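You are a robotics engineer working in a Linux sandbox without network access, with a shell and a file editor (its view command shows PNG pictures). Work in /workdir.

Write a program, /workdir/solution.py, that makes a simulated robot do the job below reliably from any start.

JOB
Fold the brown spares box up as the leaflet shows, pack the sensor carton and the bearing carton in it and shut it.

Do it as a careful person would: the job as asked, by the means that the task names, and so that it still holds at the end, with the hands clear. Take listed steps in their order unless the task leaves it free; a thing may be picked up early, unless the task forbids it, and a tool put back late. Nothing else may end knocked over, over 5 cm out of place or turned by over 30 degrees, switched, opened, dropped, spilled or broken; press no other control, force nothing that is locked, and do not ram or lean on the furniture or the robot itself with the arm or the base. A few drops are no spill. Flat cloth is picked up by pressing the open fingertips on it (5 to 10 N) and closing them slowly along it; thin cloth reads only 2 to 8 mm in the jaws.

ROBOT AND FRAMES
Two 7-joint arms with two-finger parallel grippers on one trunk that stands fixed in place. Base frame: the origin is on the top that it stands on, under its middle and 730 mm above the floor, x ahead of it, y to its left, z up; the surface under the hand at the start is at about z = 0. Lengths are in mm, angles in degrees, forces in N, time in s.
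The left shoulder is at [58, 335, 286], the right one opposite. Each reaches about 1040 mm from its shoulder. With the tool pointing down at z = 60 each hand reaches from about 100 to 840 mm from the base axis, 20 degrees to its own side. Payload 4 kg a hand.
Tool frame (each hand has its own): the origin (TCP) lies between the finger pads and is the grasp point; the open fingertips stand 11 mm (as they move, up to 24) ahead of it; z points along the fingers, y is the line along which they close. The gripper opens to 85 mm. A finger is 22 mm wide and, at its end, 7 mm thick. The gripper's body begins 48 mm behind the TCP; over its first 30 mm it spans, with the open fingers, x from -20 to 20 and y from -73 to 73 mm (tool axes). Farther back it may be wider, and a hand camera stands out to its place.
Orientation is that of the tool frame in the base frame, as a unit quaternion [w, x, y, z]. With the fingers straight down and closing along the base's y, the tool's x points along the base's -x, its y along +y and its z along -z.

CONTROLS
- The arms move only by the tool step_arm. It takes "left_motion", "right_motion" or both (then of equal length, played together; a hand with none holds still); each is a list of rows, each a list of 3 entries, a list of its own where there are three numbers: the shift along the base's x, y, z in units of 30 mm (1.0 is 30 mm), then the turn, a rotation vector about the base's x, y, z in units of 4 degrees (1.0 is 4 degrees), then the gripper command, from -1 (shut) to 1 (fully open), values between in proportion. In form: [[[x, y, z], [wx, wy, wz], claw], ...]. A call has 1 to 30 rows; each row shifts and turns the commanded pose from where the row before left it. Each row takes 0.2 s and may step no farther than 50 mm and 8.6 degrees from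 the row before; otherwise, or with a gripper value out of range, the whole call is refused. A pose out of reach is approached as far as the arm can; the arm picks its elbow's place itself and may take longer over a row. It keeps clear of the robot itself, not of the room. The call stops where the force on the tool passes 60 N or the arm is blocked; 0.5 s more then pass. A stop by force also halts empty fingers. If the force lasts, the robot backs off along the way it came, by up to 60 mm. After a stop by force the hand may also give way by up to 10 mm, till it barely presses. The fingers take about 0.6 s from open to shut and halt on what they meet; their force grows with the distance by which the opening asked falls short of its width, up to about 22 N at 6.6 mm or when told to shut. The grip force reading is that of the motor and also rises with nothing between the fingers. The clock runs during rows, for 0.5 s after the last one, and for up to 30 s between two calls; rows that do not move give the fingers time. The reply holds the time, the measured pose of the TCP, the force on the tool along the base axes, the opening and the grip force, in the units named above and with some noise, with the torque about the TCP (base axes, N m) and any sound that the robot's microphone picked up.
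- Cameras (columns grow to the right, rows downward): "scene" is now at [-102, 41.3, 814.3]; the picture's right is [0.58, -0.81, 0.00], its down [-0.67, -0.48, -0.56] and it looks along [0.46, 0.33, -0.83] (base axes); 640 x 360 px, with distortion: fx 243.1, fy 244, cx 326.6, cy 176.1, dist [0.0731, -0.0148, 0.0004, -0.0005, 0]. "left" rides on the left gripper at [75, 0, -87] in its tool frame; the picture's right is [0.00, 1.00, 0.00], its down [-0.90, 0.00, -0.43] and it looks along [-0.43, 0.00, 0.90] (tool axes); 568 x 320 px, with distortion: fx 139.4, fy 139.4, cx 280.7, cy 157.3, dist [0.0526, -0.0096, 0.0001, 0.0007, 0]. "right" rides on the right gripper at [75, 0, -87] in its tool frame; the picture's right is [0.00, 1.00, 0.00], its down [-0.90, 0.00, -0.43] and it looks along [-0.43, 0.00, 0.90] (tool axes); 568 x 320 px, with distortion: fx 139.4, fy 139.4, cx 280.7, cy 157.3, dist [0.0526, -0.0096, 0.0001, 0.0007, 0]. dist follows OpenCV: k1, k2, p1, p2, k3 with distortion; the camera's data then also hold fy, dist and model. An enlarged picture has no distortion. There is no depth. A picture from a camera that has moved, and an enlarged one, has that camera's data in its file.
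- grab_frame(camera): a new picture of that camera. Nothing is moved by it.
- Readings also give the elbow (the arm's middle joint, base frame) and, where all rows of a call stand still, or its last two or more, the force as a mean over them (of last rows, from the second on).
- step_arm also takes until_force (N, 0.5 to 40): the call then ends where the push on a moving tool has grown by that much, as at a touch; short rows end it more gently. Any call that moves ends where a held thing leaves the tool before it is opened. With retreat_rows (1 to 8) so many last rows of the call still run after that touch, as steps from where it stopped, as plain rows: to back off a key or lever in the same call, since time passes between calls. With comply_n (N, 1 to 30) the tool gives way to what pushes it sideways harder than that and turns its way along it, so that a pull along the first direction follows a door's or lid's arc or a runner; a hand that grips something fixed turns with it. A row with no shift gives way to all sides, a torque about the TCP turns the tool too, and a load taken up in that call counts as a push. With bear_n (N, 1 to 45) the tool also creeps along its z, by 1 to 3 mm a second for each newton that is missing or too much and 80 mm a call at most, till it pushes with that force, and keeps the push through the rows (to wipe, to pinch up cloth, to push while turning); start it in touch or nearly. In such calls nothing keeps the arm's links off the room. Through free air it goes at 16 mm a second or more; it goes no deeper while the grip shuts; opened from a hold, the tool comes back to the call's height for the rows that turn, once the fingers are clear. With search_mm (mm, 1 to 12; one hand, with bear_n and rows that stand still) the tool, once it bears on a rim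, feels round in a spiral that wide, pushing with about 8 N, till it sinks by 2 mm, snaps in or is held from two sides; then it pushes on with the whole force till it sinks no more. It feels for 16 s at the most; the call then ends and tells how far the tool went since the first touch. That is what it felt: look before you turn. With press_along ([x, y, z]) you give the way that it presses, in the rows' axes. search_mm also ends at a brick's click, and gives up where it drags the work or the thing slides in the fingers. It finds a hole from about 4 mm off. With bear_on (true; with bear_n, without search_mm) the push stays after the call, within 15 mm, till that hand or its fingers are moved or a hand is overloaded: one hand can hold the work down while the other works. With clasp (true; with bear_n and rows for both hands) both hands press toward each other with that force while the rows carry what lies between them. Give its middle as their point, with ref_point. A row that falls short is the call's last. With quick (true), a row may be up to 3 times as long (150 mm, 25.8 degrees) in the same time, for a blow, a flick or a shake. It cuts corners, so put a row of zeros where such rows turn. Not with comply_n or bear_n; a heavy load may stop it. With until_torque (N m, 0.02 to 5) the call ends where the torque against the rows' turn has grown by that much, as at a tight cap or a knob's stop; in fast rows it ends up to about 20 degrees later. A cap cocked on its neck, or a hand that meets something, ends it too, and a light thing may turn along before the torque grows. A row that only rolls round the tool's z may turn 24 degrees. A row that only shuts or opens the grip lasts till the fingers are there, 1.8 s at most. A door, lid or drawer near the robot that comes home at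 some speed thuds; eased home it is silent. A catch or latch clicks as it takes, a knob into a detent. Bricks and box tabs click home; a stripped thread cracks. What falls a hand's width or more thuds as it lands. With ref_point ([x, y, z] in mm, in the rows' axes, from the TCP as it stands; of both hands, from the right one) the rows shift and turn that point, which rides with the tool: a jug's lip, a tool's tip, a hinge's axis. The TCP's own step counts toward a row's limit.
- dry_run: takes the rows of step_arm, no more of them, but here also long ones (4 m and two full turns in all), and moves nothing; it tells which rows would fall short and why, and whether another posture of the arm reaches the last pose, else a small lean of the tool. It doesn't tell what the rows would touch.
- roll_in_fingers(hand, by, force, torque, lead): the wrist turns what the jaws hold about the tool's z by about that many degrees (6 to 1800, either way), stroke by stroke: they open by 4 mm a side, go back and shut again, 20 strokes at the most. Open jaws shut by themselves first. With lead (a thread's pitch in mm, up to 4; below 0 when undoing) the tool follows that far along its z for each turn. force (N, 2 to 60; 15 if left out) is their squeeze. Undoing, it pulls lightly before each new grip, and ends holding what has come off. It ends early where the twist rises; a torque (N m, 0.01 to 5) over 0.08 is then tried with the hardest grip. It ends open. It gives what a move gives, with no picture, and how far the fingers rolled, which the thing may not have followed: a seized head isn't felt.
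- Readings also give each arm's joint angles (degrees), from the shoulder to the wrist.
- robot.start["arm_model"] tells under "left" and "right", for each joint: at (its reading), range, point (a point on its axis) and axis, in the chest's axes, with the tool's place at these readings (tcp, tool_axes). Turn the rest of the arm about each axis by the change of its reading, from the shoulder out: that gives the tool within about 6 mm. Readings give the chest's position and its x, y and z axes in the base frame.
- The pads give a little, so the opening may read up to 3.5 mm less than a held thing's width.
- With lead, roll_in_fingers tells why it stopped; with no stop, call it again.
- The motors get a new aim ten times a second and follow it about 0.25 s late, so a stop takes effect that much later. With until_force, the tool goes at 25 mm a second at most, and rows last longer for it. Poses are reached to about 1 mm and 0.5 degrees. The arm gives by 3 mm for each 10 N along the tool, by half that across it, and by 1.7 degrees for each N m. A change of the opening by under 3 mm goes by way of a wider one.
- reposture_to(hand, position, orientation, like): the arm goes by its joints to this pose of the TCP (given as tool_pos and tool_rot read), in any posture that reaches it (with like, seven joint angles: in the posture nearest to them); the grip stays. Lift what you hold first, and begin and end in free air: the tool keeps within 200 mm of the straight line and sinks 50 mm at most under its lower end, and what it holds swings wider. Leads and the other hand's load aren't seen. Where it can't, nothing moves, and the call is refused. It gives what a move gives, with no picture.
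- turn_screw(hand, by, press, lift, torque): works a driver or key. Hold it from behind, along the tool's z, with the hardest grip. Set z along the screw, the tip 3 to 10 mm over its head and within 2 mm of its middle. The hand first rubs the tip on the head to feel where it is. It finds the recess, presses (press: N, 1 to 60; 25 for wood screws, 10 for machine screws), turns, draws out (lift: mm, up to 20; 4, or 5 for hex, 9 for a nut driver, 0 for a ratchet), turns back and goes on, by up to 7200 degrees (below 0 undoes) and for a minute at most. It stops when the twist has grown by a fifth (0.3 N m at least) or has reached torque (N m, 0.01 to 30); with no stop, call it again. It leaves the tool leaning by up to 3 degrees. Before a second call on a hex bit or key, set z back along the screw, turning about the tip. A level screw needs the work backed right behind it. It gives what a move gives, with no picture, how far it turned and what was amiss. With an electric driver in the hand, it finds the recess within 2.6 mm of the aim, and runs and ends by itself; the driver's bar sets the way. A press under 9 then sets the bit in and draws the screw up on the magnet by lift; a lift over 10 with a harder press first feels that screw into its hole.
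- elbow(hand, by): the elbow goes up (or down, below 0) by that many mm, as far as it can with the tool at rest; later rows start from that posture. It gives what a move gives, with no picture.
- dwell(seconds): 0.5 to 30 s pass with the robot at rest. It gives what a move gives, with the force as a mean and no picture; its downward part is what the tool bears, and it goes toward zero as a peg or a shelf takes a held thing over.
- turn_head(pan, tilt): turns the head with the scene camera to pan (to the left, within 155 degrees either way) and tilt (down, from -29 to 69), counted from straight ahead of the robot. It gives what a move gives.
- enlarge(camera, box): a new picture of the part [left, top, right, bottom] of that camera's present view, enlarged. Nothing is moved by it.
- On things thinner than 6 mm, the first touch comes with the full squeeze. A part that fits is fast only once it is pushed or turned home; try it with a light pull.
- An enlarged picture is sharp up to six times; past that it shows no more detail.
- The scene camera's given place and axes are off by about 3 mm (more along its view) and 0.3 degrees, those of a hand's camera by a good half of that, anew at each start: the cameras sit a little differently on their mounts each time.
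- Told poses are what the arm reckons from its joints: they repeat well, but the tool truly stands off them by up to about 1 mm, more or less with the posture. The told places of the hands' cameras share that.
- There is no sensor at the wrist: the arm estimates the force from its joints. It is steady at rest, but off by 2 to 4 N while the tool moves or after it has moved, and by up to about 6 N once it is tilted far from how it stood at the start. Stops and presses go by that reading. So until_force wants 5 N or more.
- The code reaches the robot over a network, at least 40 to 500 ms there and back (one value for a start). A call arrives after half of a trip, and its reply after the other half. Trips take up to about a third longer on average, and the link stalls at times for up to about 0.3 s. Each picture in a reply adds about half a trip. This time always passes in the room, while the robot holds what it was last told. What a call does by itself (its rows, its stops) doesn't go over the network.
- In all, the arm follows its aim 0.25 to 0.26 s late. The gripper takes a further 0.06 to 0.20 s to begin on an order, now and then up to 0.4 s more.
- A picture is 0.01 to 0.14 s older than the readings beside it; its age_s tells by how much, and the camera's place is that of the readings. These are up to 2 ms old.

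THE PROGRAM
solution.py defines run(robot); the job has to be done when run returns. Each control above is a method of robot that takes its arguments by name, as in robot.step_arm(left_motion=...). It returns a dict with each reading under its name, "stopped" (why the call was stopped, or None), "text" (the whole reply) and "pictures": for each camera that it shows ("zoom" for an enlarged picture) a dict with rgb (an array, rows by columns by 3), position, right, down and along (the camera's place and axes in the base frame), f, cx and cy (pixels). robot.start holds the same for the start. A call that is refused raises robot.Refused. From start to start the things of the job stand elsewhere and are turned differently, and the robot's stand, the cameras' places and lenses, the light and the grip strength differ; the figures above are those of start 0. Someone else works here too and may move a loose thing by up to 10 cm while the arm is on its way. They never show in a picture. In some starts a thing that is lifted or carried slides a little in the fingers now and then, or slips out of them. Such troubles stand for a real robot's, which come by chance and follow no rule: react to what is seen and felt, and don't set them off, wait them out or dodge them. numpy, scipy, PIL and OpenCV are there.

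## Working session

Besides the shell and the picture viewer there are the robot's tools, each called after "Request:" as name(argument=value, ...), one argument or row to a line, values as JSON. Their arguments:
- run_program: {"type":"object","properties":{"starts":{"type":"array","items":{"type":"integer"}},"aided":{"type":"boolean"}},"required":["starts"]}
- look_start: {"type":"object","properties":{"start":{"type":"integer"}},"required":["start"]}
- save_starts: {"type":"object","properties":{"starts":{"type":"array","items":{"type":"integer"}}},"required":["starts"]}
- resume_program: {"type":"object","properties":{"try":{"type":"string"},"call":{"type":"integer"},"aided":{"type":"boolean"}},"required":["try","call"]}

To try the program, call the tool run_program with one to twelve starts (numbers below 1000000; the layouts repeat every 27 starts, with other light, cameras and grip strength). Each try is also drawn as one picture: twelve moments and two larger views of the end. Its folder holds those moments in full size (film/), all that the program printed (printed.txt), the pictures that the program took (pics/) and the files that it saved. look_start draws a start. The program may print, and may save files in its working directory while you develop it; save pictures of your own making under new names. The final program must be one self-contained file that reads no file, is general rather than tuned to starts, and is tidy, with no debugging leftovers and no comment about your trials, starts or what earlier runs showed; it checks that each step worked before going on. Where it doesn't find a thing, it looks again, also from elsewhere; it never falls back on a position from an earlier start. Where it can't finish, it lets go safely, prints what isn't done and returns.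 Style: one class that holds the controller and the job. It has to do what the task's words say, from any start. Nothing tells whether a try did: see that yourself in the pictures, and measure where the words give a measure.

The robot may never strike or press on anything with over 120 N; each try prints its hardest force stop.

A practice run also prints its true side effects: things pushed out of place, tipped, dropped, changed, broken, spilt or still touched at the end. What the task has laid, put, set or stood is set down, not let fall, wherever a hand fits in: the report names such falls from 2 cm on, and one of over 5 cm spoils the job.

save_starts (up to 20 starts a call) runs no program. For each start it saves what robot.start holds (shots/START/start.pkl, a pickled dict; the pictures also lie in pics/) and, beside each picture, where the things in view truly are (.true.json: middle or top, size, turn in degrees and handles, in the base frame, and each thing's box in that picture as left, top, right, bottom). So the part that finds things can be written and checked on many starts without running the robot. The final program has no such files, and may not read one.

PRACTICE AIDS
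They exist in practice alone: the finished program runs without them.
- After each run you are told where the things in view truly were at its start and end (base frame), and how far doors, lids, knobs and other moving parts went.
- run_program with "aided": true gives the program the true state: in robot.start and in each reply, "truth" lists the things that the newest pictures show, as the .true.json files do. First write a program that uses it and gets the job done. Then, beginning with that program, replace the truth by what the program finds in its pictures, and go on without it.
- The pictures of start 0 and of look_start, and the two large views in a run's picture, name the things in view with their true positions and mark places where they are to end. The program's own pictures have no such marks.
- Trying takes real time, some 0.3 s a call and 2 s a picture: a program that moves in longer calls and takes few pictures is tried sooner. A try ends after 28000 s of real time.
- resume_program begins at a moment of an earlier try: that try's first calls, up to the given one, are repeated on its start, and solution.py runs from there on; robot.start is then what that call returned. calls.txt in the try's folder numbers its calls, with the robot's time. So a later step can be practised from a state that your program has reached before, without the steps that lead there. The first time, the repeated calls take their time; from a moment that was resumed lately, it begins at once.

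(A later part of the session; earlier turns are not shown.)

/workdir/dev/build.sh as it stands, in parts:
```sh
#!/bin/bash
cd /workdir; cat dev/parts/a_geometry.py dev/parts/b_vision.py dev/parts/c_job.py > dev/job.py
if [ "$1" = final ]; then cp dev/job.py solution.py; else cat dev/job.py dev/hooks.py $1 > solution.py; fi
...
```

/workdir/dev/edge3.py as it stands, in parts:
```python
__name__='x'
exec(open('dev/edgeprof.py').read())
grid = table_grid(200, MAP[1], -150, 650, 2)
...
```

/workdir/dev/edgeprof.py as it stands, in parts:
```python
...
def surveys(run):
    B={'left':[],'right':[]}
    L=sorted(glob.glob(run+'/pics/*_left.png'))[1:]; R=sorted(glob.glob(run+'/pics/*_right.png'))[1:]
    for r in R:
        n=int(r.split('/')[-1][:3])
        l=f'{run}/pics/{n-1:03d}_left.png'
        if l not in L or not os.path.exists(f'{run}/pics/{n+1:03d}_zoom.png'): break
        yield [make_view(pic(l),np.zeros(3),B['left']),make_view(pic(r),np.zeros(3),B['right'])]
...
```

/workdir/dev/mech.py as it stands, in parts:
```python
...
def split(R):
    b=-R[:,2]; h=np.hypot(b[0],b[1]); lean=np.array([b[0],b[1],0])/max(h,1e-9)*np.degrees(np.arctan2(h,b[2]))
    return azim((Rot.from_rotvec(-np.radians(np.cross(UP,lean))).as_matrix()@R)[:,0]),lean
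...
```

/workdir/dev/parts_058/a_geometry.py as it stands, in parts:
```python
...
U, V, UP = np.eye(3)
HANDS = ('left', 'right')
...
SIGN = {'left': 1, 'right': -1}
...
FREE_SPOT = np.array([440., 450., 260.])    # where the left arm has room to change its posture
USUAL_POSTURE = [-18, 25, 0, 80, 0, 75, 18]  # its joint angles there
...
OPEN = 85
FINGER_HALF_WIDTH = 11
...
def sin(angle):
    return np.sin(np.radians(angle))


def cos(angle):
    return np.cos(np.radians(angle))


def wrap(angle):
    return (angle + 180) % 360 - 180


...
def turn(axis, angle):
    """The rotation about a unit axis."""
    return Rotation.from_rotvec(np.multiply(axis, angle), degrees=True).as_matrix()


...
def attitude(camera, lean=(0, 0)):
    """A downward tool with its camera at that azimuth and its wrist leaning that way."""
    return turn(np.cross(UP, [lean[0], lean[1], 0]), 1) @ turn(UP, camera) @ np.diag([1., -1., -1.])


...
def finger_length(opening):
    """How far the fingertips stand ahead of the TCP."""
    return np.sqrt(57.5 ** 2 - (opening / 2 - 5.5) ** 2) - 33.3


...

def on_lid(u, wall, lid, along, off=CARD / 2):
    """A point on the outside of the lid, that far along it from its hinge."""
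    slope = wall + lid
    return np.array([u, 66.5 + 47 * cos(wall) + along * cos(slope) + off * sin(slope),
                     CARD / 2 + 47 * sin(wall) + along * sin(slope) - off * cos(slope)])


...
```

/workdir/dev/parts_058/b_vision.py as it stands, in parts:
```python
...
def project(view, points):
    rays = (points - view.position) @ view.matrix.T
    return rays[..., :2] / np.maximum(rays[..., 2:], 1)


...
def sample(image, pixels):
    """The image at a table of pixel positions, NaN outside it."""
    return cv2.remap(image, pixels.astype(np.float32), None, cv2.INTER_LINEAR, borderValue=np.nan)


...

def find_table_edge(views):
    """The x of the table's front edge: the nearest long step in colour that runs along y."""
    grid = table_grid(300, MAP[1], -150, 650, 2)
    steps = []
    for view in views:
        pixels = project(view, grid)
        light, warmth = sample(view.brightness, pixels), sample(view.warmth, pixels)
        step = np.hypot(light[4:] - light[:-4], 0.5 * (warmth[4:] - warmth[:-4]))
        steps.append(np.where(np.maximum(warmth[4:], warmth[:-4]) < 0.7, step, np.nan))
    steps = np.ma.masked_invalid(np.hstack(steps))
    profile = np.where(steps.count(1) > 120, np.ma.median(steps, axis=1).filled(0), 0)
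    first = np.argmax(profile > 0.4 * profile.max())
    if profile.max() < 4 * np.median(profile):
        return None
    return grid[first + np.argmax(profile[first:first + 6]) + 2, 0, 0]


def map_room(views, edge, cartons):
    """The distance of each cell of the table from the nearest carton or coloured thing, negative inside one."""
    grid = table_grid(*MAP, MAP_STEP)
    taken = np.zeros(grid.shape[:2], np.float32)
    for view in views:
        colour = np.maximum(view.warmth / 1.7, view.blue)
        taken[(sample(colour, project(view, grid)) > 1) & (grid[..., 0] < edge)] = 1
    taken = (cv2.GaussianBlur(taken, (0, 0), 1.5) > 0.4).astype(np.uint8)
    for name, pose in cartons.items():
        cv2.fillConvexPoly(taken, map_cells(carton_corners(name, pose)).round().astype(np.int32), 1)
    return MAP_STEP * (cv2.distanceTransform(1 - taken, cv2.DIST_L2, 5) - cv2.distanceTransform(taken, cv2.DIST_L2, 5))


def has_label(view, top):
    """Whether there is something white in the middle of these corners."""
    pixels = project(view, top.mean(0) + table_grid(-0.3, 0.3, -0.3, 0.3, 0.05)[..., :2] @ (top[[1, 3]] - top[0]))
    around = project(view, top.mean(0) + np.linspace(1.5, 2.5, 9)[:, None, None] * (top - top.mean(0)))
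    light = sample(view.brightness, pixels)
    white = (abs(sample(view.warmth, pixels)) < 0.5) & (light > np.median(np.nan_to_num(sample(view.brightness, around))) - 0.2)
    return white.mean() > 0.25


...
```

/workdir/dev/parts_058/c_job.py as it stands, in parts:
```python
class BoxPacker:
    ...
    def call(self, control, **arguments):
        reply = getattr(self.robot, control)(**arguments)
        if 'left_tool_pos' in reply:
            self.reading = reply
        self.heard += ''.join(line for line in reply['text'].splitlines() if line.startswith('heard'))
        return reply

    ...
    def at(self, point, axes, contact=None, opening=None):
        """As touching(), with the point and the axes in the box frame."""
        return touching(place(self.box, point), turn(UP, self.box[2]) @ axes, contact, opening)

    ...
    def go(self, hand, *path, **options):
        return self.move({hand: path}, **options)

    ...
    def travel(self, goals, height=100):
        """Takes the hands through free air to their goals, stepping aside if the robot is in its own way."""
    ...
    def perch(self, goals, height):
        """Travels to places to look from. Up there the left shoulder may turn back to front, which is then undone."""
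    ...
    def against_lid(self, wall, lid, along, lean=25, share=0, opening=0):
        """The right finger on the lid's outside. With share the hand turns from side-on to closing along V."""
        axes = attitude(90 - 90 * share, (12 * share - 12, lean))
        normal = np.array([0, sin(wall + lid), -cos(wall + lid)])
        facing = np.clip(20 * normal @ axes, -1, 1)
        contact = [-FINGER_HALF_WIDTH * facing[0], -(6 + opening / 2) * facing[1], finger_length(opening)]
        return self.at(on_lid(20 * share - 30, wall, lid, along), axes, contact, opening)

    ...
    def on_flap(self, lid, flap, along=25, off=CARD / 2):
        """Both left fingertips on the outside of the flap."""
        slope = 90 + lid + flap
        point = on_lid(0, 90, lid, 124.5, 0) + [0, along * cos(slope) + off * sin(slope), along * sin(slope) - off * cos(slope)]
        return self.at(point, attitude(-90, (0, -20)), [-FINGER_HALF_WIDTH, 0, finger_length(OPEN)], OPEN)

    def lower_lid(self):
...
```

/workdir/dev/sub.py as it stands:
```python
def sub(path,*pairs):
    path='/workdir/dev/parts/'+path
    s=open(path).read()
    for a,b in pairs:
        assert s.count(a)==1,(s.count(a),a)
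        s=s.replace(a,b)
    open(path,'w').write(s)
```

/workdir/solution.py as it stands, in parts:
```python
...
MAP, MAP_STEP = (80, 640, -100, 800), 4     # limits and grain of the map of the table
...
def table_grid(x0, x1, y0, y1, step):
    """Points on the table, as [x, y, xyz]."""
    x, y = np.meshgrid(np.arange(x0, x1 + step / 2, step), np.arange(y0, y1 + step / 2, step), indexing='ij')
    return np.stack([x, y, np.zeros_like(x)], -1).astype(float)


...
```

View /workdir/pics/g.png

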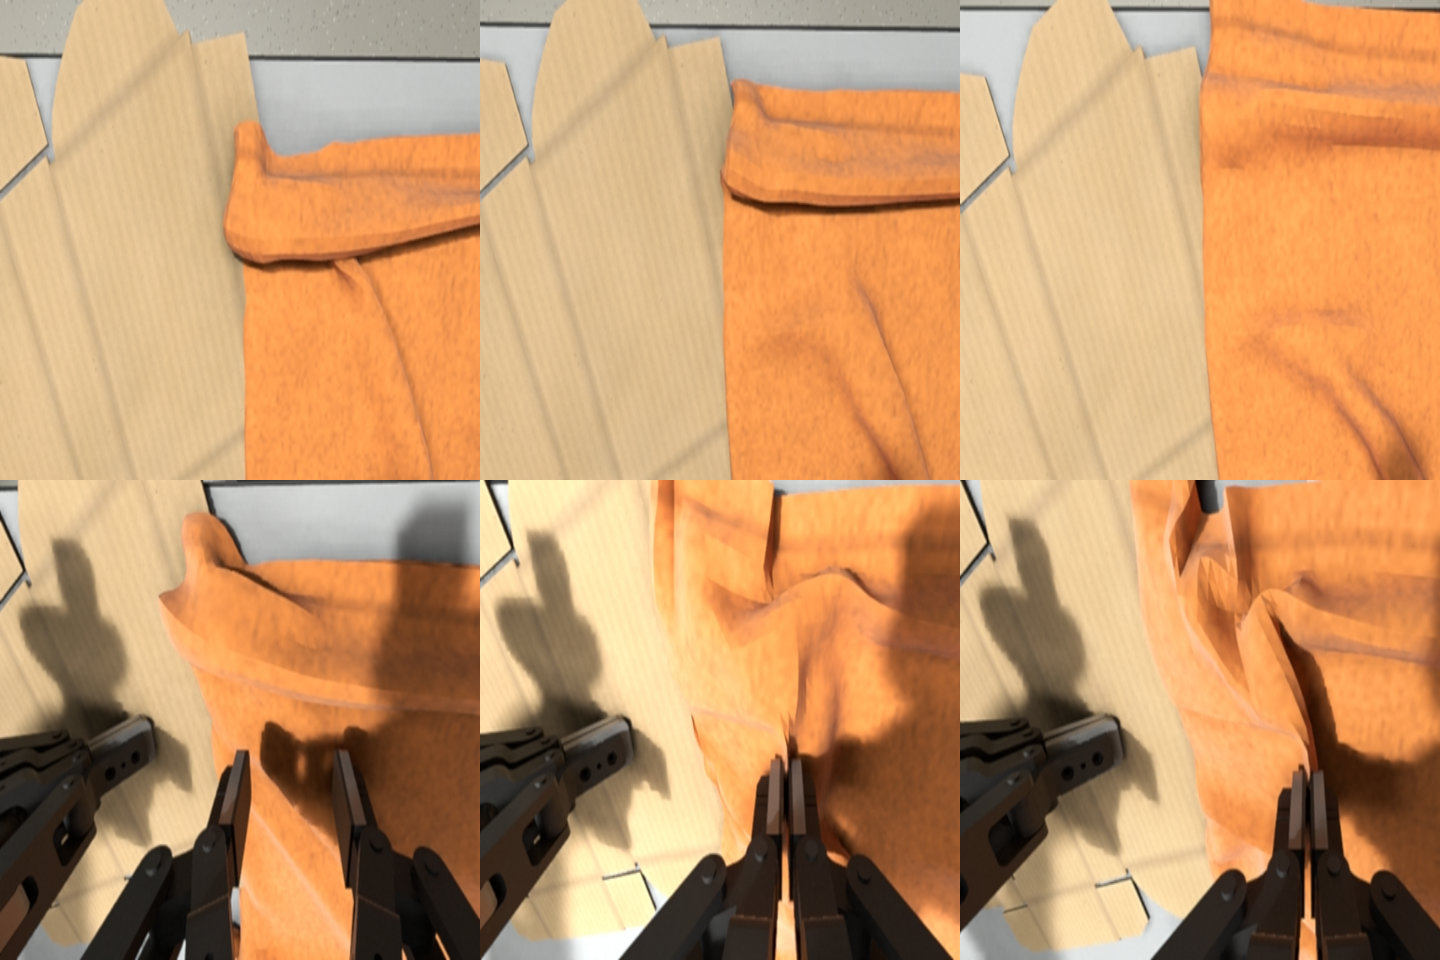

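```bash
cd /workdir && cat > /tmp/e.py <<'EOF'
exec(open('dev/sub.py').read())
s=open('dev/parts/b_vision.py').read()
old=s[s.index('def find_table_edge'):s.index('def map_room')]
sub('b_vision.py',(old,'''def find_table_edge(views):
    """The x of the table's front edge: the longest sharp step in colour that runs along y. Shadows are softer."""
    grid = table_grid(300, MAP[1], -150, 650, 2)
    sharpness = []
    for view in views:
        pixels = project(view, grid)
        light, warmth = sample(view.brightness, pixels), sample(view.warmth, pixels)
        step = np.hypot(light[4:] - light[:-4], 0.5 * (warmth[4:] - warmth[:-4]))
        step[np.maximum(warmth[4:], warmth[:-4]) > 0.7] = np.nan
        sharpness.append(step[5:-5] - np.maximum(step[:-10], step[10:]))
    lengths = np.nan_to_num(np.clip(np.hstack(sharpness) / 0.1, 0, 1)).mean(1)
    return grid[7:-7, 0, 0][lengths.argmax()] if lengths.max() > 0.2 else None


'''))
EOF
python3 /tmp/e.py && cat > dev/edgeall4.py <<'EOF'
__name__='x'
exec(open('dev/edgeprof.py').read())
import inspect
src=open('dev/parts/b_vision.py').read()
src=src[src.index('def find_table_edge'):src.index('def map_room')].replace('find_table_edge','prof').replace('return grid[7:-7, 0, 0][lengths.argmax()] if lengths.max() > 0.2 else None','return grid[7:-7,0,0],lengths')
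exec(src)
R=[]
for run in sorted(glob.glob('runs/*')):
    t=510 if int(run.split('start')[1])%27 in (4,5,8,15,22) else 460
    for k,v in enumerate(surveys(run)):
        if v[0].position[2]<350: break
        x,p=prof(v); R.append((find_table_edge(v)-t,p.max(),p[abs(x-t)>14].max()))
R=np.array(R); print(len(R),R.min(0).tolist(),R.max(0).tolist(),np.unique(R[:,0],return_counts=True))
EOF
python3 dev/edgeall4.py; dev/build.sh final; awk 'length>120{print FNR": "$0}' solution.py
```

```text
178 [-2.0, 0.4151701033115387, 0.021277297288179398] [4.0, 0.9986138343811035, 0.11754507571458817] (array([-2.,  0.,  2.,  4.]), array([39, 77, 55,  7]))
391:     white = (abs(sample(view.warmth, pixels)) < 0.5) & (light > np.median(np.nan_to_num(sample(view.brightness, around))) - 0.2)
572:                 self.call('reposture_to', hand='left', position=FREE_SPOT.tolist(), orientation=[0, 1, 0, 0], like=USUAL_POSTURE)
616:         half = radius * np.linalg.norm(np.cross(whole.matrix[0], whole.axes[2])) / np.linalg.norm(point - whole.position)
657:             self.perch({hand: (np.array([x, y + 180. * sign, height]), attitude(0), 0) for hand, sign in SIGN.items()}, 150)
732:             if abs(self.box[0] - goal[0]) < 6 and abs(self.box[1] - goal[1]) < 8 and abs(wrap(self.box[2] - goal[2])) < 4:
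855:             return self.at(out * 86.3 + ahead * 63 + UP * height + along * 30 + normal * gap, attitude(0, lean), opening=0)
999:                 self.go('right', self.against_lid(75, 5, 90), self.against_lid(85, 8, 75), self.against_lid(93, 12, 60), step=8)
1116:         point = on_lid(0, 90, lid, 124.5, 0) + [0, along * cos(slope) + off * sin(slope), along * sin(slope) - off * cos(slope)]
1121:         self.travel({'left': self.at([0, -61, 62], attitude(-90, (0, -35)), [-FINGER_HALF_WIDTH, 0, finger_length(OPEN)], OPEN)})
1126:         self.go('right', *[self.against_lid(*way) for way in ((80, 8, 85), (92, 15, 70), (92, 35, 65, 22), (92, 48, 65, 22))], step=7)
1128:         self.go('right', *[self.against_lid(91, 48, 65 + 20 * share, 30, 1, OPEN * share) for share in np.linspace(0, 1, 9)])
```

```bash
cd /workdir && cat > /tmp/e.py <<'EOF'
exec(open('dev/sub.py').read())
sub('b_vision.py',("""    light = sample(view.brightness, pixels)
    white = (abs(sample(view.warmth, pixels)) < 0.5) & (light > np.median(np.nan_to_num(sample(view.brightness, around))) - 0.2)
""","""    background = np.median(np.nan_to_num(sample(view.brightness, around)))
    white = (abs(sample(view.warmth, pixels)) < 0.5) & (sample(view.brightness, pixels) > background - 0.2)
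"""))
sub('c_job.py',
("""                self.call('reposture_to', hand='left', position=FREE_SPOT.tolist(), orientation=[0, 1, 0, 0], like=USUAL_POSTURE)
""","""                self.call('reposture_to', hand='left', position=FREE_SPOT.tolist(), orientation=[0, 1, 0, 0],
                          like=USUAL_POSTURE)
"""),
("""        half = radius * np.linalg.norm(np.cross(whole.matrix[0], whole.axes[2])) / np.linalg.norm(point - whole.position)
""","""        focal_length = np.linalg.norm(np.cross(whole.matrix[0], whole.axes[2]))
        half = radius * focal_length / np.linalg.norm(point - whole.position)
"""),
("""            self.perch({hand: (np.array([x, y + 180. * sign, height]), attitude(0), 0) for hand, sign in SIGN.items()}, 150)
""","""            self.perch({hand: (np.array([x, y + 180. * SIGN[hand], height]), attitude(0), 0) for hand in HANDS}, 150)
"""),
("""            if abs(self.box[0] - goal[0]) < 6 and abs(self.box[1] - goal[1]) < 8 and abs(wrap(self.box[2] - goal[2])) < 4:
""","""            if (abs(self.box - goal)[:2] < (6, 8)).all() and abs(wrap(self.box[2] - goal[2])) < 4:
"""),
("""            return self.at(out * 86.3 + ahead * 63 + UP * height + along * 30 + normal * gap, attitude(0, lean), opening=0)
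""","""            point = out * 86.3 + ahead * 63 + UP * height + along * 30 + normal * gap
            return self.at(point, attitude(0, lean), opening=0)
"""),
("""                self.go('right', self.against_lid(75, 5, 90), self.against_lid(85, 8, 75), self.against_lid(93, 12, 60), step=8)
""","""                self.go('right', *[self.against_lid(*way) for way in ((75, 5, 90), (85, 8, 75), (93, 12, 60))], step=8)
"""),
("""        point = on_lid(0, 90, lid, 124.5, 0) + [0, along * cos(slope) + off * sin(slope), along * sin(slope) - off * cos(slope)]
""","""        point = on_lid(0, 90, lid, 124.5, 0) + turn(U, slope) @ [0, along, -off]
"""),
("""        self.travel({'left': self.at([0, -61, 62], attitude(-90, (0, -35)), [-FINGER_HALF_WIDTH, 0, finger_length(OPEN)], OPEN)})
""","""        self.travel({'left': self.at([0, -61, 62], attitude(-90, (0, -35)), open_tips(), OPEN)})
"""),
("""        return self.at(point, attitude(-90, (0, -20)), [-FINGER_HALF_WIDTH, 0, finger_length(OPEN)], OPEN)
""","""        return self.at(point, attitude(-90, (0, -20)), open_tips(), OPEN)
"""),
("""        self.go('right', *[self.against_lid(*way) for way in ((80, 8, 85), (92, 15, 70), (92, 35, 65, 22), (92, 48, 65, 22))], step=7)
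        self.go('right', *[self.against_lid(91, 48, 65, 22 + 8 * share, share) for share in np.linspace(0, 1, 13)])
        self.go('right', *[self.against_lid(91, 48, 65 + 20 * share, 30, 1, OPEN * share) for share in np.linspace(0, 1, 9)])
""","""        self.go('right', *[self.against_lid(*way)
                           for way in ((80, 8, 85), (92, 15, 70), (92, 35, 65, 22), (92, 48, 65, 22))], step=7)
        self.go('right', *[self.against_lid(91, 48, 65, 22 + 8 * share, share) for share in np.linspace(0, 1, 13)])
        self.go('right', *[self.against_lid(91, 48, 65 + 20 * share, 30, 1, OPEN * share)
                           for share in np.linspace(0, 1, 9)])
"""))
sub('a_geometry.py',("""def on_lid(u, wall""",'''def open_tips():
    """The point between the open fingertips, on their side that is turned away from the camera."""
    return [-FINGER_HALF_WIDTH, 0, finger_length(OPEN)]


def on_lid(u, wall'''))
EOF
python3 /tmp/e.py && dev/build.sh final && awk 'length>120{print FNR": "$0}' solution.py; python3 -c "
import solution as s, numpy as np
for sl in (150,207,290): print(s.turn(s.U,sl)@[0,25,-1.5],[0, 25*s.cos(sl)+1.5*s.sin(sl), 25*s.sin(sl)-1.5*s.cos(sl)])
"; python3 -m pyflakes solution.py 2>&1 | head; rm -rf __pycache__; cp -r dev/parts dev/parts_060; cp solution.py dev/solution_060.py
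```

```text
[  0.         -20.90063509  13.79903811] [0, np.float64(-20.90063509461097), np.float64(13.799038105676656)]
[  0.         -22.95614885 -10.01325271] [0, np.float64(-22.956148854318517), np.float64(-10.013252707206115)]
[  0.           7.14096465 -24.00534573] [0, np.float64(7.140964651962862), np.float64(-24.00534573463621)]
python3.13: No module named pyflakes
```

Request:
run_program(
  starts=[110,111,112,113,114,115,116,117,118,119,120,133],
)

```text
start 110: the program ran to its end; ended at 679 s after 338 calls; force stops 0; side effects: none; picture: runs/060_start110/film.png
truly, at the start (base frame, mm): brown spares box middle [311.0, 401.0, 2.0], turned 97.0 degrees; sensor carton middle [291.0, 626.0, 10.0], turned 7.0 degrees; brown spares box inside top [309.0, 401.0, 3.0], turned 97.0 degrees; bearing carton middle [135.0, 612.0, 10.0], turned 130.0 degrees; green plug middle [64.0, 791.0, 6.0], turned -90.0 degrees; grey plug middle [109.0, 782.0, 6.0], turned 90.0 degrees; yellow plug middle [154.0, 795.0, 6.0], turned -90.0 degrees; blue plug middle [199.0, 785.0, 6.0], turned -90.0 degrees; orange t-shirt middle [265.0, -102.0, 13.0], its own corners (two of the hem, then the upper outer ends) [[434.0, 63.0, 16.0], [442.0, -277.0, 8.0], [223.0, -230.0, 1.0], [125.0, 86.0, 5.0]], the middle of its top edge [162.0, -194.0, 2.0], 55% lying open; wiring chart middle [-194.0, 985.0, 133.0], turned 90.0 degrees; brown spares box left side middle [324.0, 292.0, 2.0], turned to 0.0 degrees (shut 90.0, open 0.0); brown spares box left front ear middle [415.0, 302.0, 2.0], turned to -0.0 degrees (shut 90.0, open 0.0); brown spares box left back ear middle [234.0, 281.0, 2.0], turned to 0.0 degrees (shut 90.0, open 0.0); brown spares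 box right lid wing middle [123.0, 479.0, 2.0], turned to 0.0 degrees (shut 90.0, open 0.0); brown spares box right back ear middle [209.0, 500.0, 2.0], turned to 0.0 degrees (shut 90.0, open 0.0)
truly, at the end (base frame, mm): brown spares box middle [388.0, 257.0, 2.0], turned 106.0 degrees; sensor carton middle [411.0, 263.0, 13.0], turned -76.0 degrees; brown spares box inside top [386.0, 257.0, 3.0], turned 106.0 degrees; bearing carton middle [359.0, 250.0, 13.0], turned 106.0 degrees; brown spares box right lid wing middle [362.0, 332.0, 31.0], turned to 101.0 degrees (shut 90.0, open 0.0); brown spares box right side middle [364.0, 341.0, 25.0], turned to 90.0 degrees (shut 90.0, open 0.0); brown spares box right back ear middle [310.0, 298.0, 25.0], turned to 89.4 degrees (shut 90.0, open 0.0); brown spares box lid middle [381.0, 255.0, 48.0], turned to 92.8 degrees (shut 90.0, open 0.0); brown spares box back wall middle [323.0, 239.0, 25.0], turned to 87.4 degrees (shut 90.0, open 0.0); brown spares box wall top middle [449.0, 275.0, 49.0], turned to 86.9 degrees (shut 90.0, open 0.0); brown spares box lid flap middle [441.0, 273.0, 29.0], turned to 86.8 degrees (shut 90.0, open 0.0); brown spares box inner wall middle [445.0, 274.0, 26.0], turned to 92.2 degrees (shut 90.0, open 0.0); brown spares box front wall middle [452.0, 276.0, 25.0], turned to 89.4 degrees (shut 90.0, open 0.0); brown spares box left lid wing middle [406.0, 179.0, 31.0], turned to 96.5 degrees (shut 90.0, open 0.0); brown spares box left side middle [412.0, 174.0, 25.0], turned to 89.2 degrees (shut 90.0, open 0.0); brown spares box left back ear middle [343.0, 182.0, 25.0], turned to 89.4 degrees (shut 90.0, open 0.0)
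truly, parts that move: brown spares box left side turns from 90 (shut) to 0 (open) degrees: 0 at the start, -0.1 to 159.1 on the way, 89.2 at the end; brown spares box left front ear turns from 90 (shut) to 0 (open) degrees: -0 at the start, -73.1 to 143.9 on the way, 89.6 at the end; brown spares box left back ear turns from 90 (shut) to 0 (open) degrees: 0 at the start, -73 to 142.3 on the way, 89.4 at the end; brown spares box right lid wing turns from 90 (shut) to 0 (open) degrees: 0 at the start, 0 to 172 on the way, 101 at the end; brown spares box right back ear turns from 90 (shut) to 0 (open) degrees: 0 at the start, -75.2 to 148.3 on the way, 89.4 at the end; brown spares box right side turns from 90 (shut) to 0 (open) degrees: 0 at the start, 0 to 159.8 on the way, 90 at the end; brown spares box right front ear turns from 90 (shut) to 0 (open) degrees: -0 at the start, -75.3 to 143.7 on the way, 89.6 at the end; brown spares box front wall turns from 90 (shut) to 0 (open) degrees: -0 at the start, -0 to 90.6 on the way, 89.4 at the end
The box is folded, packed and shut.

start 111: the program ran to its end; ended at 651 s after 347 calls; force stops 0; side effects: none; picture: runs/060_start111/film.png
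truly, at the start (base frame, mm): brown spares box middle [284.0, 398.0, 2.0], turned 126.0 degrees; sensor carton middle [299.0, 611.0, 10.0], turned -108.0 degrees; brown spares box inside top [282.0, 397.0, 3.0], turned 126.0 degrees; bearing carton middle [203.0, 598.0, 10.0], turned 17.0 degrees; blue plug middle [199.0, 785.0, 6.0], turned -90.0 degrees; yellow plug middle [154.0, 795.0, 6.0], turned -90.0 degrees; grey plug middle [109.0, 782.0, 6.0], turned 90.0 degrees; orange t-shirt middle [265.0, -102.0, 13.0], its own corners (two of the hem, then the upper outer ends) [[434.0, 63.0, 16.0], [442.0, -277.0, 8.0], [223.0, -230.0, 1.0], [125.0, 86.0, 5.0]], the middle of its top edge [162.0, -194.0, 2.0], 55% lying open; green plug middle [64.0, 791.0, 6.0], turned -90.0 degrees; brown spares box right front ear middle [294.0, 541.0, 2.0], turned to -0.0 degrees (shut 90.0, open 0.0); brown spares box left back ear middle [276.0, 256.0, 2.0], turned to 0.0 degrees (shut 90.0, open 0.0); brown spares box left lid wing middle [198.0, 212.0, 2.0], turned to 0.0 degrees (shut 90.0, open 0.0); brown spares box right side middle [219.0, 487.0, 2.0], turned to 0.0 degrees (shut 90.0, open 0.0); brown spares box left side middle [348.0, 308.0, 2.0], turned to 0.0 degrees (shut 90.0, open 0.0); brown spares box right back ear middle [147.0, 434.0, 2.0], turned to 0.0 degrees (shut 90.0, open 0.0); brown spares box left front ear middle [423.0, 363.0, 2.0], turned to -0.0 degrees (shut 90.0, open 0.0)
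truly, at the end (base frame, mm): brown spares box middle [390.0, 259.0, 2.0], turned 105.0 degrees; sensor carton middle [412.0, 261.0, 13.0], turned -76.0 degrees; brown spares box inside top [388.0, 258.0, 3.0], turned 105.0 degrees; bearing carton middle [363.0, 249.0, 13.0], turned -76.0 degrees; brown spares box right lid wing middle [365.0, 334.0, 30.0], turned to 100.8 degrees (shut 90.0, open 0.0); brown spares box right side middle [367.0, 342.0, 25.0], turned to 90.2 degrees (shut 90.0, open 0.0); brown spares box right back ear middle [313.0, 300.0, 25.0], turned to 89.4 degrees (shut 90.0, open 0.0); brown spares box lid middle [383.0, 257.0, 47.0], turned to 93.5 degrees (shut 90.0, open 0.0); brown spares box back wall middle [324.0, 241.0, 25.0], turned to 87.4 degrees (shut 90.0, open 0.0); brown spares box wall top middle [451.0, 275.0, 49.0], turned to 85.2 degrees (shut 90.0, open 0.0); brown spares box lid flap middle [443.0, 273.0, 27.0], turned to 86.1 degrees (shut 90.0, open 0.0); brown spares box inner wall middle [447.0, 274.0, 26.0], turned to 93.9 degrees (shut 90.0, open 0.0); brown spares box front wall middle [454.0, 276.0, 25.0], turned to 89.4 degrees (shut 90.0, open 0.0); brown spares box left lid wing middle [406.0, 180.0, 30.0], turned to 94.4 degrees (shut 90.0, open 0.0); brown spares box left side middle [412.0, 175.0, 25.0], turned to 89.4 degrees (shut 90.0, open 0.0); brown spares box left back ear middle [344.0, 184.0, 25.0], turned to 89.4 degrees (shut 90.0, open 0.0)
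truly, parts that move: brown spares box right front ear turns from 90 (shut) to 0 (open) degrees: -0 at the start, -75.7 to 136.3 on the way, 89.6 at the end; brown spares box left back ear turns from 90 (shut) to 0 (open) degrees: 0 at the start, -73.1 to 143.9 on the way, 89.4 at the end; brown spares box left lid wing turns from 90 (shut) to 0 (open) degrees: 0 at the start, 0 to 172 on the way, 94.4 at the end; brown spares box right side turns from 90 (shut) to 0 (open) degrees: 0 at the start, 0 to 159.9 on the way, 90.2 at the end; brown spares box left side turns from 90 (shut) to 0 (open) degrees: 0 at the start, 0 to 159.1 on the way, 89.4 at the end; brown spares box right back ear turns from 90 (shut) to 0 (open) degrees: 0 at the start, -75.6 to 148.1 on the way, 89.4 at the end; brown spares box left front ear turns from 90 (shut) to 0 (open) degrees: -0 at the start, -73.1 to 145 on the way, 89.6 at the end; brown spares box front wall turns from 90 (shut) to 0 (open) degrees: -0 at the start, -0 to 90.8 on the way, 89.4 at the end
The box is folded, packed and shut.

start 112: the program ran to its end; ended at 615 s after 340 calls; force stops 0; side effects: none; picture: runs/060_start112/film.png
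truly, at the start (base frame, mm): brown spares box middle [266.0, 344.0, 2.0], turned 97.0 degrees; sensor carton middle [407.0, 540.0, 10.0], turned 15.0 degrees; brown spares box inside top [265.0, 344.0, 3.0], turned 97.0 degrees; bearing carton middle [196.0, 549.0, 10.0], turned -25.0 degrees; yellow plug middle [204.0, 745.0, 6.0], turned -90.0 degrees; blue plug middle [249.0, 735.0, 6.0], turned -90.0 degrees; grey plug middle [159.0, 732.0, 6.0], turned 90.0 degrees; green plug middle [114.0, 741.0, 6.0], turned -90.0 degrees; orange t-shirt middle [315.0, -152.0, 13.0], its own corners (two of the hem, then the upper outer ends) [[484.0, 14.0, 16.0], [492.0, -327.0, 8.0], [273.0, -280.0, 1.0], [175.0, 36.0, 5.0]], the middle of its top edge [212.0, -244.0, 2.0], 55% lying open; brown spares box left front ear middle [372.0, 247.0, 2.0], turned to -0.0 degrees (shut 90.0, open 0.0); brown spares box left side middle [281.0, 235.0, 2.0], turned to 0.0 degrees (shut 90.0, open 0.0); brown spares box left back ear middle [192.0, 224.0, 2.0], turned to 0.0 degrees (shut 90.0, open 0.0); wiring chart middle [-145.0, 935.0, 133.0], turned 90.0 degrees; brown spares box front wall middle [356.0, 356.0, 2.0], turned to -0.0 degrees (shut 90.0, open 0.0); brown spares box left lid wing middle [103.0, 223.0, 2.0], turned to 0.0 degrees (shut 90.0, open 0.0); brown spares box right side middle [252.0, 453.0, 2.0], turned to 0.0 degrees (shut 90.0, open 0.0)
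truly, at the end (base frame, mm): brown spares box middle [387.0, 259.0, 2.0], turned 105.0 degrees; sensor carton middle [411.0, 263.0, 13.0], turned -76.0 degrees; brown spares box inside top [385.0, 259.0, 3.0], turned 105.0 degrees; bearing carton middle [361.0, 250.0, 13.0], turned -75.0 degrees; brown spares box right lid wing middle [362.0, 334.0, 31.0], turned to 100.9 degrees (shut 90.0, open 0.0); brown spares box right side middle [364.0, 342.0, 25.0], turned to 90.2 degrees (shut 90.0, open 0.0); brown spares box right back ear middle [310.0, 300.0, 25.0], turned to 89.4 degrees (shut 90.0, open 0.0); brown spares box lid middle [380.0, 257.0, 48.0], turned to 92.8 degrees (shut 90.0, open 0.0); brown spares box back wall middle [322.0, 241.0, 25.0], turned to 87.4 degrees (shut 90.0, open 0.0); brown spares box wall top middle [448.0, 276.0, 48.0], turned to 91.7 degrees (shut 90.0, open 0.0); brown spares box lid flap middle [440.0, 274.0, 29.0], turned to 86.7 degrees (shut 90.0, open 0.0); brown spares box inner wall middle [445.0, 275.0, 25.0], turned to 87.4 degrees (shut 90.0, open 0.0); brown spares box front wall middle [451.0, 277.0, 25.0], turned to 89.4 degrees (shut 90.0, open 0.0); brown spares box left lid wing middle [404.0, 181.0, 31.0], turned to 96.4 degrees (shut 90.0, open 0.0); brown spares box left side middle [410.0, 175.0, 25.0], turned to 89.5 degrees (shut 90.0, open 0.0); brown spares box left back ear middle [342.0, 184.0, 25.0], turned to 89.4 degrees (shut 90.0, open 0.0)
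truly, parts that move: brown spares box left front ear turns from 90 (shut) to 0 (open) degrees: -0 at the start, -73.6 to 150.1 on the way, 89.6 at the end; brown spares box left side turns from 90 (shut) to 0 (open) degrees: 0 at the start, -0.1 to 159.3 on the way, 89.5 at the end; brown spares box left back ear turns from 90 (shut) to 0 (open) degrees: 0 at the start, -73.5 to 141.8 on the way, 89.4 at the end; brown spares box front wall turns from 90 (shut) to 0 (open) degrees: -0 at the start, -0 to 90.7 on the way, 89.4 at the end; brown spares box left lid wing turns from 90 (shut) to 0 (open) degrees: 0 at the start, 0 to 172 on the way, 96.4 at the end; brown spares box right side turns from 90 (shut) to 0 (open) degrees: 0 at the start, 0 to 159.6 on the way, 90.2 at the end; brown spares box right front ear turns from 90 (shut) to 0 (open) degrees: -0 at the start, -74.6 to 139.6 on the way, 89.6 at the end; brown spares box wall top turns from 90 (shut) to 0 (open) degrees: -0 at the start, -1 to 98.3 on the way, 91.7 at the end
The box is folded, packed and shut.

start 113: the program ran to its end; ended at 656 s after 341 calls; force stops 0; side effects: none; picture: runs/060_start113/film.png
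truly, at the start (base frame, mm): brown spares box middle [358.0, 335.0, 2.0], turned 70.0 degrees; sensor carton middle [413.0, 555.0, 10.0], turned -152.0 degrees; brown spares box inside top [356.0, 336.0, 3.0], turned 70.0 degrees; bearing carton middle [215.0, 561.0, 10.0], turned 70.0 degrees; yellow plug middle [204.0, 745.0, 6.0], turned -90.0 degrees; blue plug middle [249.0, 735.0, 6.0], turned -90.0 degrees; grey plug middle [159.0, 732.0, 6.0], turned 90.0 degrees; green plug middle [114.0, 741.0, 6.0], turned -90.0 degrees; brown spares box left front ear middle [407.0, 200.0, 2.0], turned to -0.0 degrees (shut 90.0, open 0.0); brown spares box left side middle [320.0, 232.0, 2.0], turned to 0.0 degrees (shut 90.0, open 0.0); brown spares box inner wall middle [493.0, 286.0, 2.0], turned to -0.0 degrees (shut 90.0, open 0.0); brown spares box wall top middle [468.0, 295.0, 2.0], turned to -0.0 degrees (shut 90.0, open 0.0); brown spares box front wall middle [443.0, 304.0, 2.0], turned to -0.0 degrees (shut 90.0, open 0.0); brown spares box right lid wing middle [225.0, 490.0, 2.0], turned to 0.0 degrees (shut 90.0, open 0.0); orange t-shirt middle [315.0, -152.0, 13.0], its own corners (two of the hem, then the upper outer ends) [[484.0, 13.0, 16.0], [492.0, -327.0, 8.0], [273.0, -280.0, 1.0], [175.0, 36.0, 5.0]], the middle of its top edge [212.0, -244.0, 2.0], 55% lying open; brown spares box left back ear middle [236.0, 263.0, 2.0], turned to 0.0 degrees (shut 90.0, open 0.0)
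truly, at the end (base frame, mm): brown spares box middle [394.0, 259.0, 2.0], turned 106.0 degrees; sensor carton middle [419.0, 264.0, 13.0], turned 106.0 degrees; brown spares box inside top [392.0, 258.0, 3.0], turned 106.0 degrees; bearing carton middle [364.0, 249.0, 13.0], turned 105.0 degrees; brown spares box right lid wing middle [368.0, 333.0, 31.0], turned to 101.0 degrees (shut 90.0, open 0.0); brown spares box right side middle [370.0, 342.0, 25.0], turned to 90.5 degrees (shut 90.0, open 0.0); brown spares box right back ear middle [317.0, 299.0, 25.0], turned to 89.4 degrees (shut 90.0, open 0.0); brown spares box lid middle [387.0, 257.0, 48.0], turned to 93.1 degrees (shut 90.0, open 0.0); brown spares box back wall middle [329.0, 240.0, 25.0], turned to 87.4 degrees (shut 90.0, open 0.0); brown spares box wall top middle [455.0, 277.0, 49.0], turned to 86.7 degrees (shut 90.0, open 0.0); brown spares box lid flap middle [447.0, 274.0, 28.0], turned to 86.5 degrees (shut 90.0, open 0.0); brown spares box inner wall middle [451.0, 276.0, 26.0], turned to 92.4 degrees (shut 90.0, open 0.0); brown spares box front wall middle [458.0, 278.0, 25.0], turned to 89.4 degrees (shut 90.0, open 0.0); brown spares box left lid wing middle [412.0, 181.0, 31.0], turned to 96.6 degrees (shut 90.0, open 0.0); brown spares box left side middle [418.0, 176.0, 25.0], turned to 89.3 degrees (shut 90.0, open 0.0); brown spares box left back ear middle [350.0, 183.0, 25.0], turned to 89.4 degrees (shut 90.0, open 0.0)
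truly, parts that move: brown spares box left front ear turns from 90 (shut) to 0 (open) degrees: -0 at the start, -73.4 to 143.7 on the way, 89.6 at the end; brown spares box left side turns from 90 (shut) to 0 (open) degrees: 0 at the start, 0 to 159.2 on the way, 89.3 at the end; brown spares box inner wall turns from 90 (shut) to 0 (open) degrees: -0 at the start, -0.8 to 110.3 on the way, 92.4 at the end; brown spares box wall top turns from 90 (shut) to 0 (open) degrees: -0 at the start, -0.3 to 98.6 on the way, 86.7 at the end; brown spares box front wall turns from 90 (shut) to 0 (open) degrees: -0 at the start, -0 to 90.6 on the way, 89.4 at the end; brown spares box right lid wing turns from 90 (shut) to 0 (open) degrees: 0 at the start, 0 to 172 on the way, 101 at the end; brown spares box left back ear turns from 90 (shut) to 0 (open) degrees: 0 at the start, -73.3 to 143.8 on the way, 89.4 at the end; brown spares box right back ear turns from 90 (shut) to 0 (open) degrees: 0 at the start, -75.5 to 149.8 on the way, 89.4 at the end
The box is folded, packed and shut.

start 114: the program ran to its end; ended at 621 s after 338 calls; force stops 0; side effects: none; picture: runs/060_start114/film.png
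truly, at the start (base frame, mm): brown spares box middle [238.0, 401.0, 2.0], turned 69.0 degrees; sensor carton middle [311.0, 572.0, 10.0], turned 21.0 degrees; brown spares box inside top [236.0, 402.0, 3.0], turned 69.0 degrees; bearing carton middle [226.0, 608.0, 10.0], turned -111.0 degrees; orange t-shirt middle [265.0, -102.0, 13.0], its own corners (two of the hem, then the upper outer ends) [[434.0, 63.0, 16.0], [442.0, -277.0, 8.0], [223.0, -230.0, 1.0], [125.0, 86.0, 5.0]], the middle of its top edge [162.0, -194.0, 2.0], 55% lying open; brown spares box right front ear middle [364.0, 471.0, 2.0], turned to -0.0 degrees (shut 90.0, open 0.0); brown spares box right side middle [277.0, 504.0, 2.0], turned to 0.0 degrees (shut 90.0, open 0.0); brown spares box left front ear middle [285.0, 265.0, 2.0], turned to -0.0 degrees (shut 90.0, open 0.0); brown spares box right back ear middle [194.0, 536.0, 2.0], turned to 0.0 degrees (shut 90.0, open 0.0); blue plug middle [199.0, 785.0, 6.0], turned -90.0 degrees; brown spares box front wall middle [322.0, 369.0, 2.0], turned to -0.0 degrees (shut 90.0, open 0.0); brown spares box wall top middle [347.0, 359.0, 2.0], turned to -0.0 degrees (shut 90.0, open 0.0); brown spares box inner wall middle [372.0, 350.0, 2.0], turned to 0.0 degrees (shut 90.0, open 0.0); brown spares box left side middle [198.0, 298.0, 2.0], turned to 0.0 degrees (shut 90.0, open 0.0); yellow plug middle [154.0, 795.0, 6.0], turned -90.0 degrees; brown spares box right lid wing middle [107.0, 558.0, 2.0], turned to 0.0 degrees (shut 90.0, open 0.0)
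truly, at the end (base frame, mm): brown spares box middle [389.0, 255.0, 2.0], turned 106.0 degrees; sensor carton middle [410.0, 262.0, 13.0], turned -75.0 degrees; brown spares box inside top [387.0, 255.0, 3.0], turned 106.0 degrees; bearing carton middle [362.0, 247.0, 13.0], turned -75.0 degrees; brown spares box right lid wing middle [363.0, 330.0, 31.0], turned to 101.0 degrees (shut 90.0, open 0.0); brown spares box right side middle [365.0, 339.0, 25.0], turned to 90.2 degrees (shut 90.0, open 0.0); brown spares box right back ear middle [312.0, 296.0, 25.0], turned to 89.4 degrees (shut 90.0, open 0.0); brown spares box lid middle [382.0, 253.0, 48.0], turned to 93.1 degrees (shut 90.0, open 0.0); brown spares box back wall middle [324.0, 237.0, 25.0], turned to 87.4 degrees (shut 90.0, open 0.0); brown spares box wall top middle [450.0, 273.0, 49.0], turned to 88.1 degrees (shut 90.0, open 0.0); brown spares box lid flap middle [442.0, 270.0, 28.0], turned to 86.5 degrees (shut 90.0, open 0.0); brown spares box inner wall middle [446.0, 272.0, 26.0], turned to 91.0 degrees (shut 90.0, open 0.0); brown spares box front wall middle [453.0, 274.0, 25.0], turned to 89.4 degrees (shut 90.0, open 0.0); brown spares box left lid wing middle [407.0, 177.0, 31.0], turned to 96.4 degrees (shut 90.0, open 0.0); brown spares box left side middle [413.0, 172.0, 25.0], turned to 89.3 degrees (shut 90.0, open 0.0); brown spares box left back ear middle [344.0, 180.0, 25.0], turned to 89.4 degrees (shut 90.0, open 0.0)
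truly, parts that move: brown spares box right front ear turns from 90 (shut) to 0 (open) degrees: -0 at the start, -75.1 to 144.4 on the way, 89.6 at the end; brown spares box right side turns from 90 (shut) to 0 (open) degrees: 0 at the start, 0 to 159.7 on the way, 90.2 at the end; brown spares box left front ear turns from 90 (shut) to 0 (open) degrees: -0 at the start, -74.2 to 147.4 on the way, 89.6 at the end; brown spares box right back ear turns from 90 (shut) to 0 (open) degrees: 0 at the start, -75 to 154.4 on the way, 89.4 at the end; brown spares box front wall turns from 90 (shut) to 0 (open) degrees: -0 at the start, -0 to 90.6 on the way, 89.4 at the end; brown spares box wall top turns from 90 (shut) to 0 (open) degrees: -0 at the start, -1.4 to 98.4 on the way, 88.1 at the end; brown spares box inner wall turns from 90 (shut) to 0 (open) degrees: 0 at the start, -1.4 to 110.9 on the way, 91 at the end; brown spares box left side turns from 90 (shut) to 0 (open) degrees: 0 at the start, 0 to 159.5 on the way, 89.3 at the end
The box is folded, packed and shut.

start 115: the program ran to its end; ended at 763 s after 397 calls; force stops 0; side effects: none; picture: runs/060_start115/film.png
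truly, at the start (base frame, mm): brown spares box middle [224.0, 334.0, 2.0], turned -123.0 degrees; sensor carton middle [122.0, 617.0, 10.0], turned 106.0 degrees; brown spares box inside top [226.0, 333.0, 3.0], turned -123.0 degrees; bearing carton middle [314.0, 647.0, 10.0], turned -158.0 degrees; green plug middle [64.0, 791.0, 6.0], turned -90.0 degrees; grey plug middle [109.0, 782.0, 6.0], turned 90.0 degrees; yellow plug middle [154.0, 795.0, 6.0], turned -90.0 degrees; blue plug middle [199.0, 785.0, 6.0], turned -90.0 degrees; brown spares box right lid wing middle [321.0, 153.0, 2.0], turned to 0.0 degrees (shut 90.0, open 0.0); brown spares box lid flap middle [440.0, 195.0, 2.0], turned to 0.0 degrees (shut 90.0, open 0.0); brown spares box lid middle [372.0, 239.0, 2.0], turned to -0.0 degrees (shut 90.0, open 0.0); brown spares box right back ear middle [240.0, 193.0, 2.0], turned to 0.0 degrees (shut 90.0, open 0.0); orange t-shirt middle [265.0, -102.0, 13.0], its own corners (two of the hem, then the upper outer ends) [[434.0, 63.0, 16.0], [442.0, -277.0, 8.0], [223.0, -230.0, 1.0], [125.0, 86.0, 5.0]], the middle of its top edge [162.0, -194.0, 2.0], 55% lying open; wiring chart middle [-194.0, 985.0, 133.0], turned 90.0 degrees; brown spares box back wall middle [300.0, 285.0, 2.0], turned to -0.0 degrees (shut 90.0, open 0.0); brown spares box left lid wing middle [428.0, 321.0, 2.0], turned to 0.0 degrees (shut 90.0, open 0.0)
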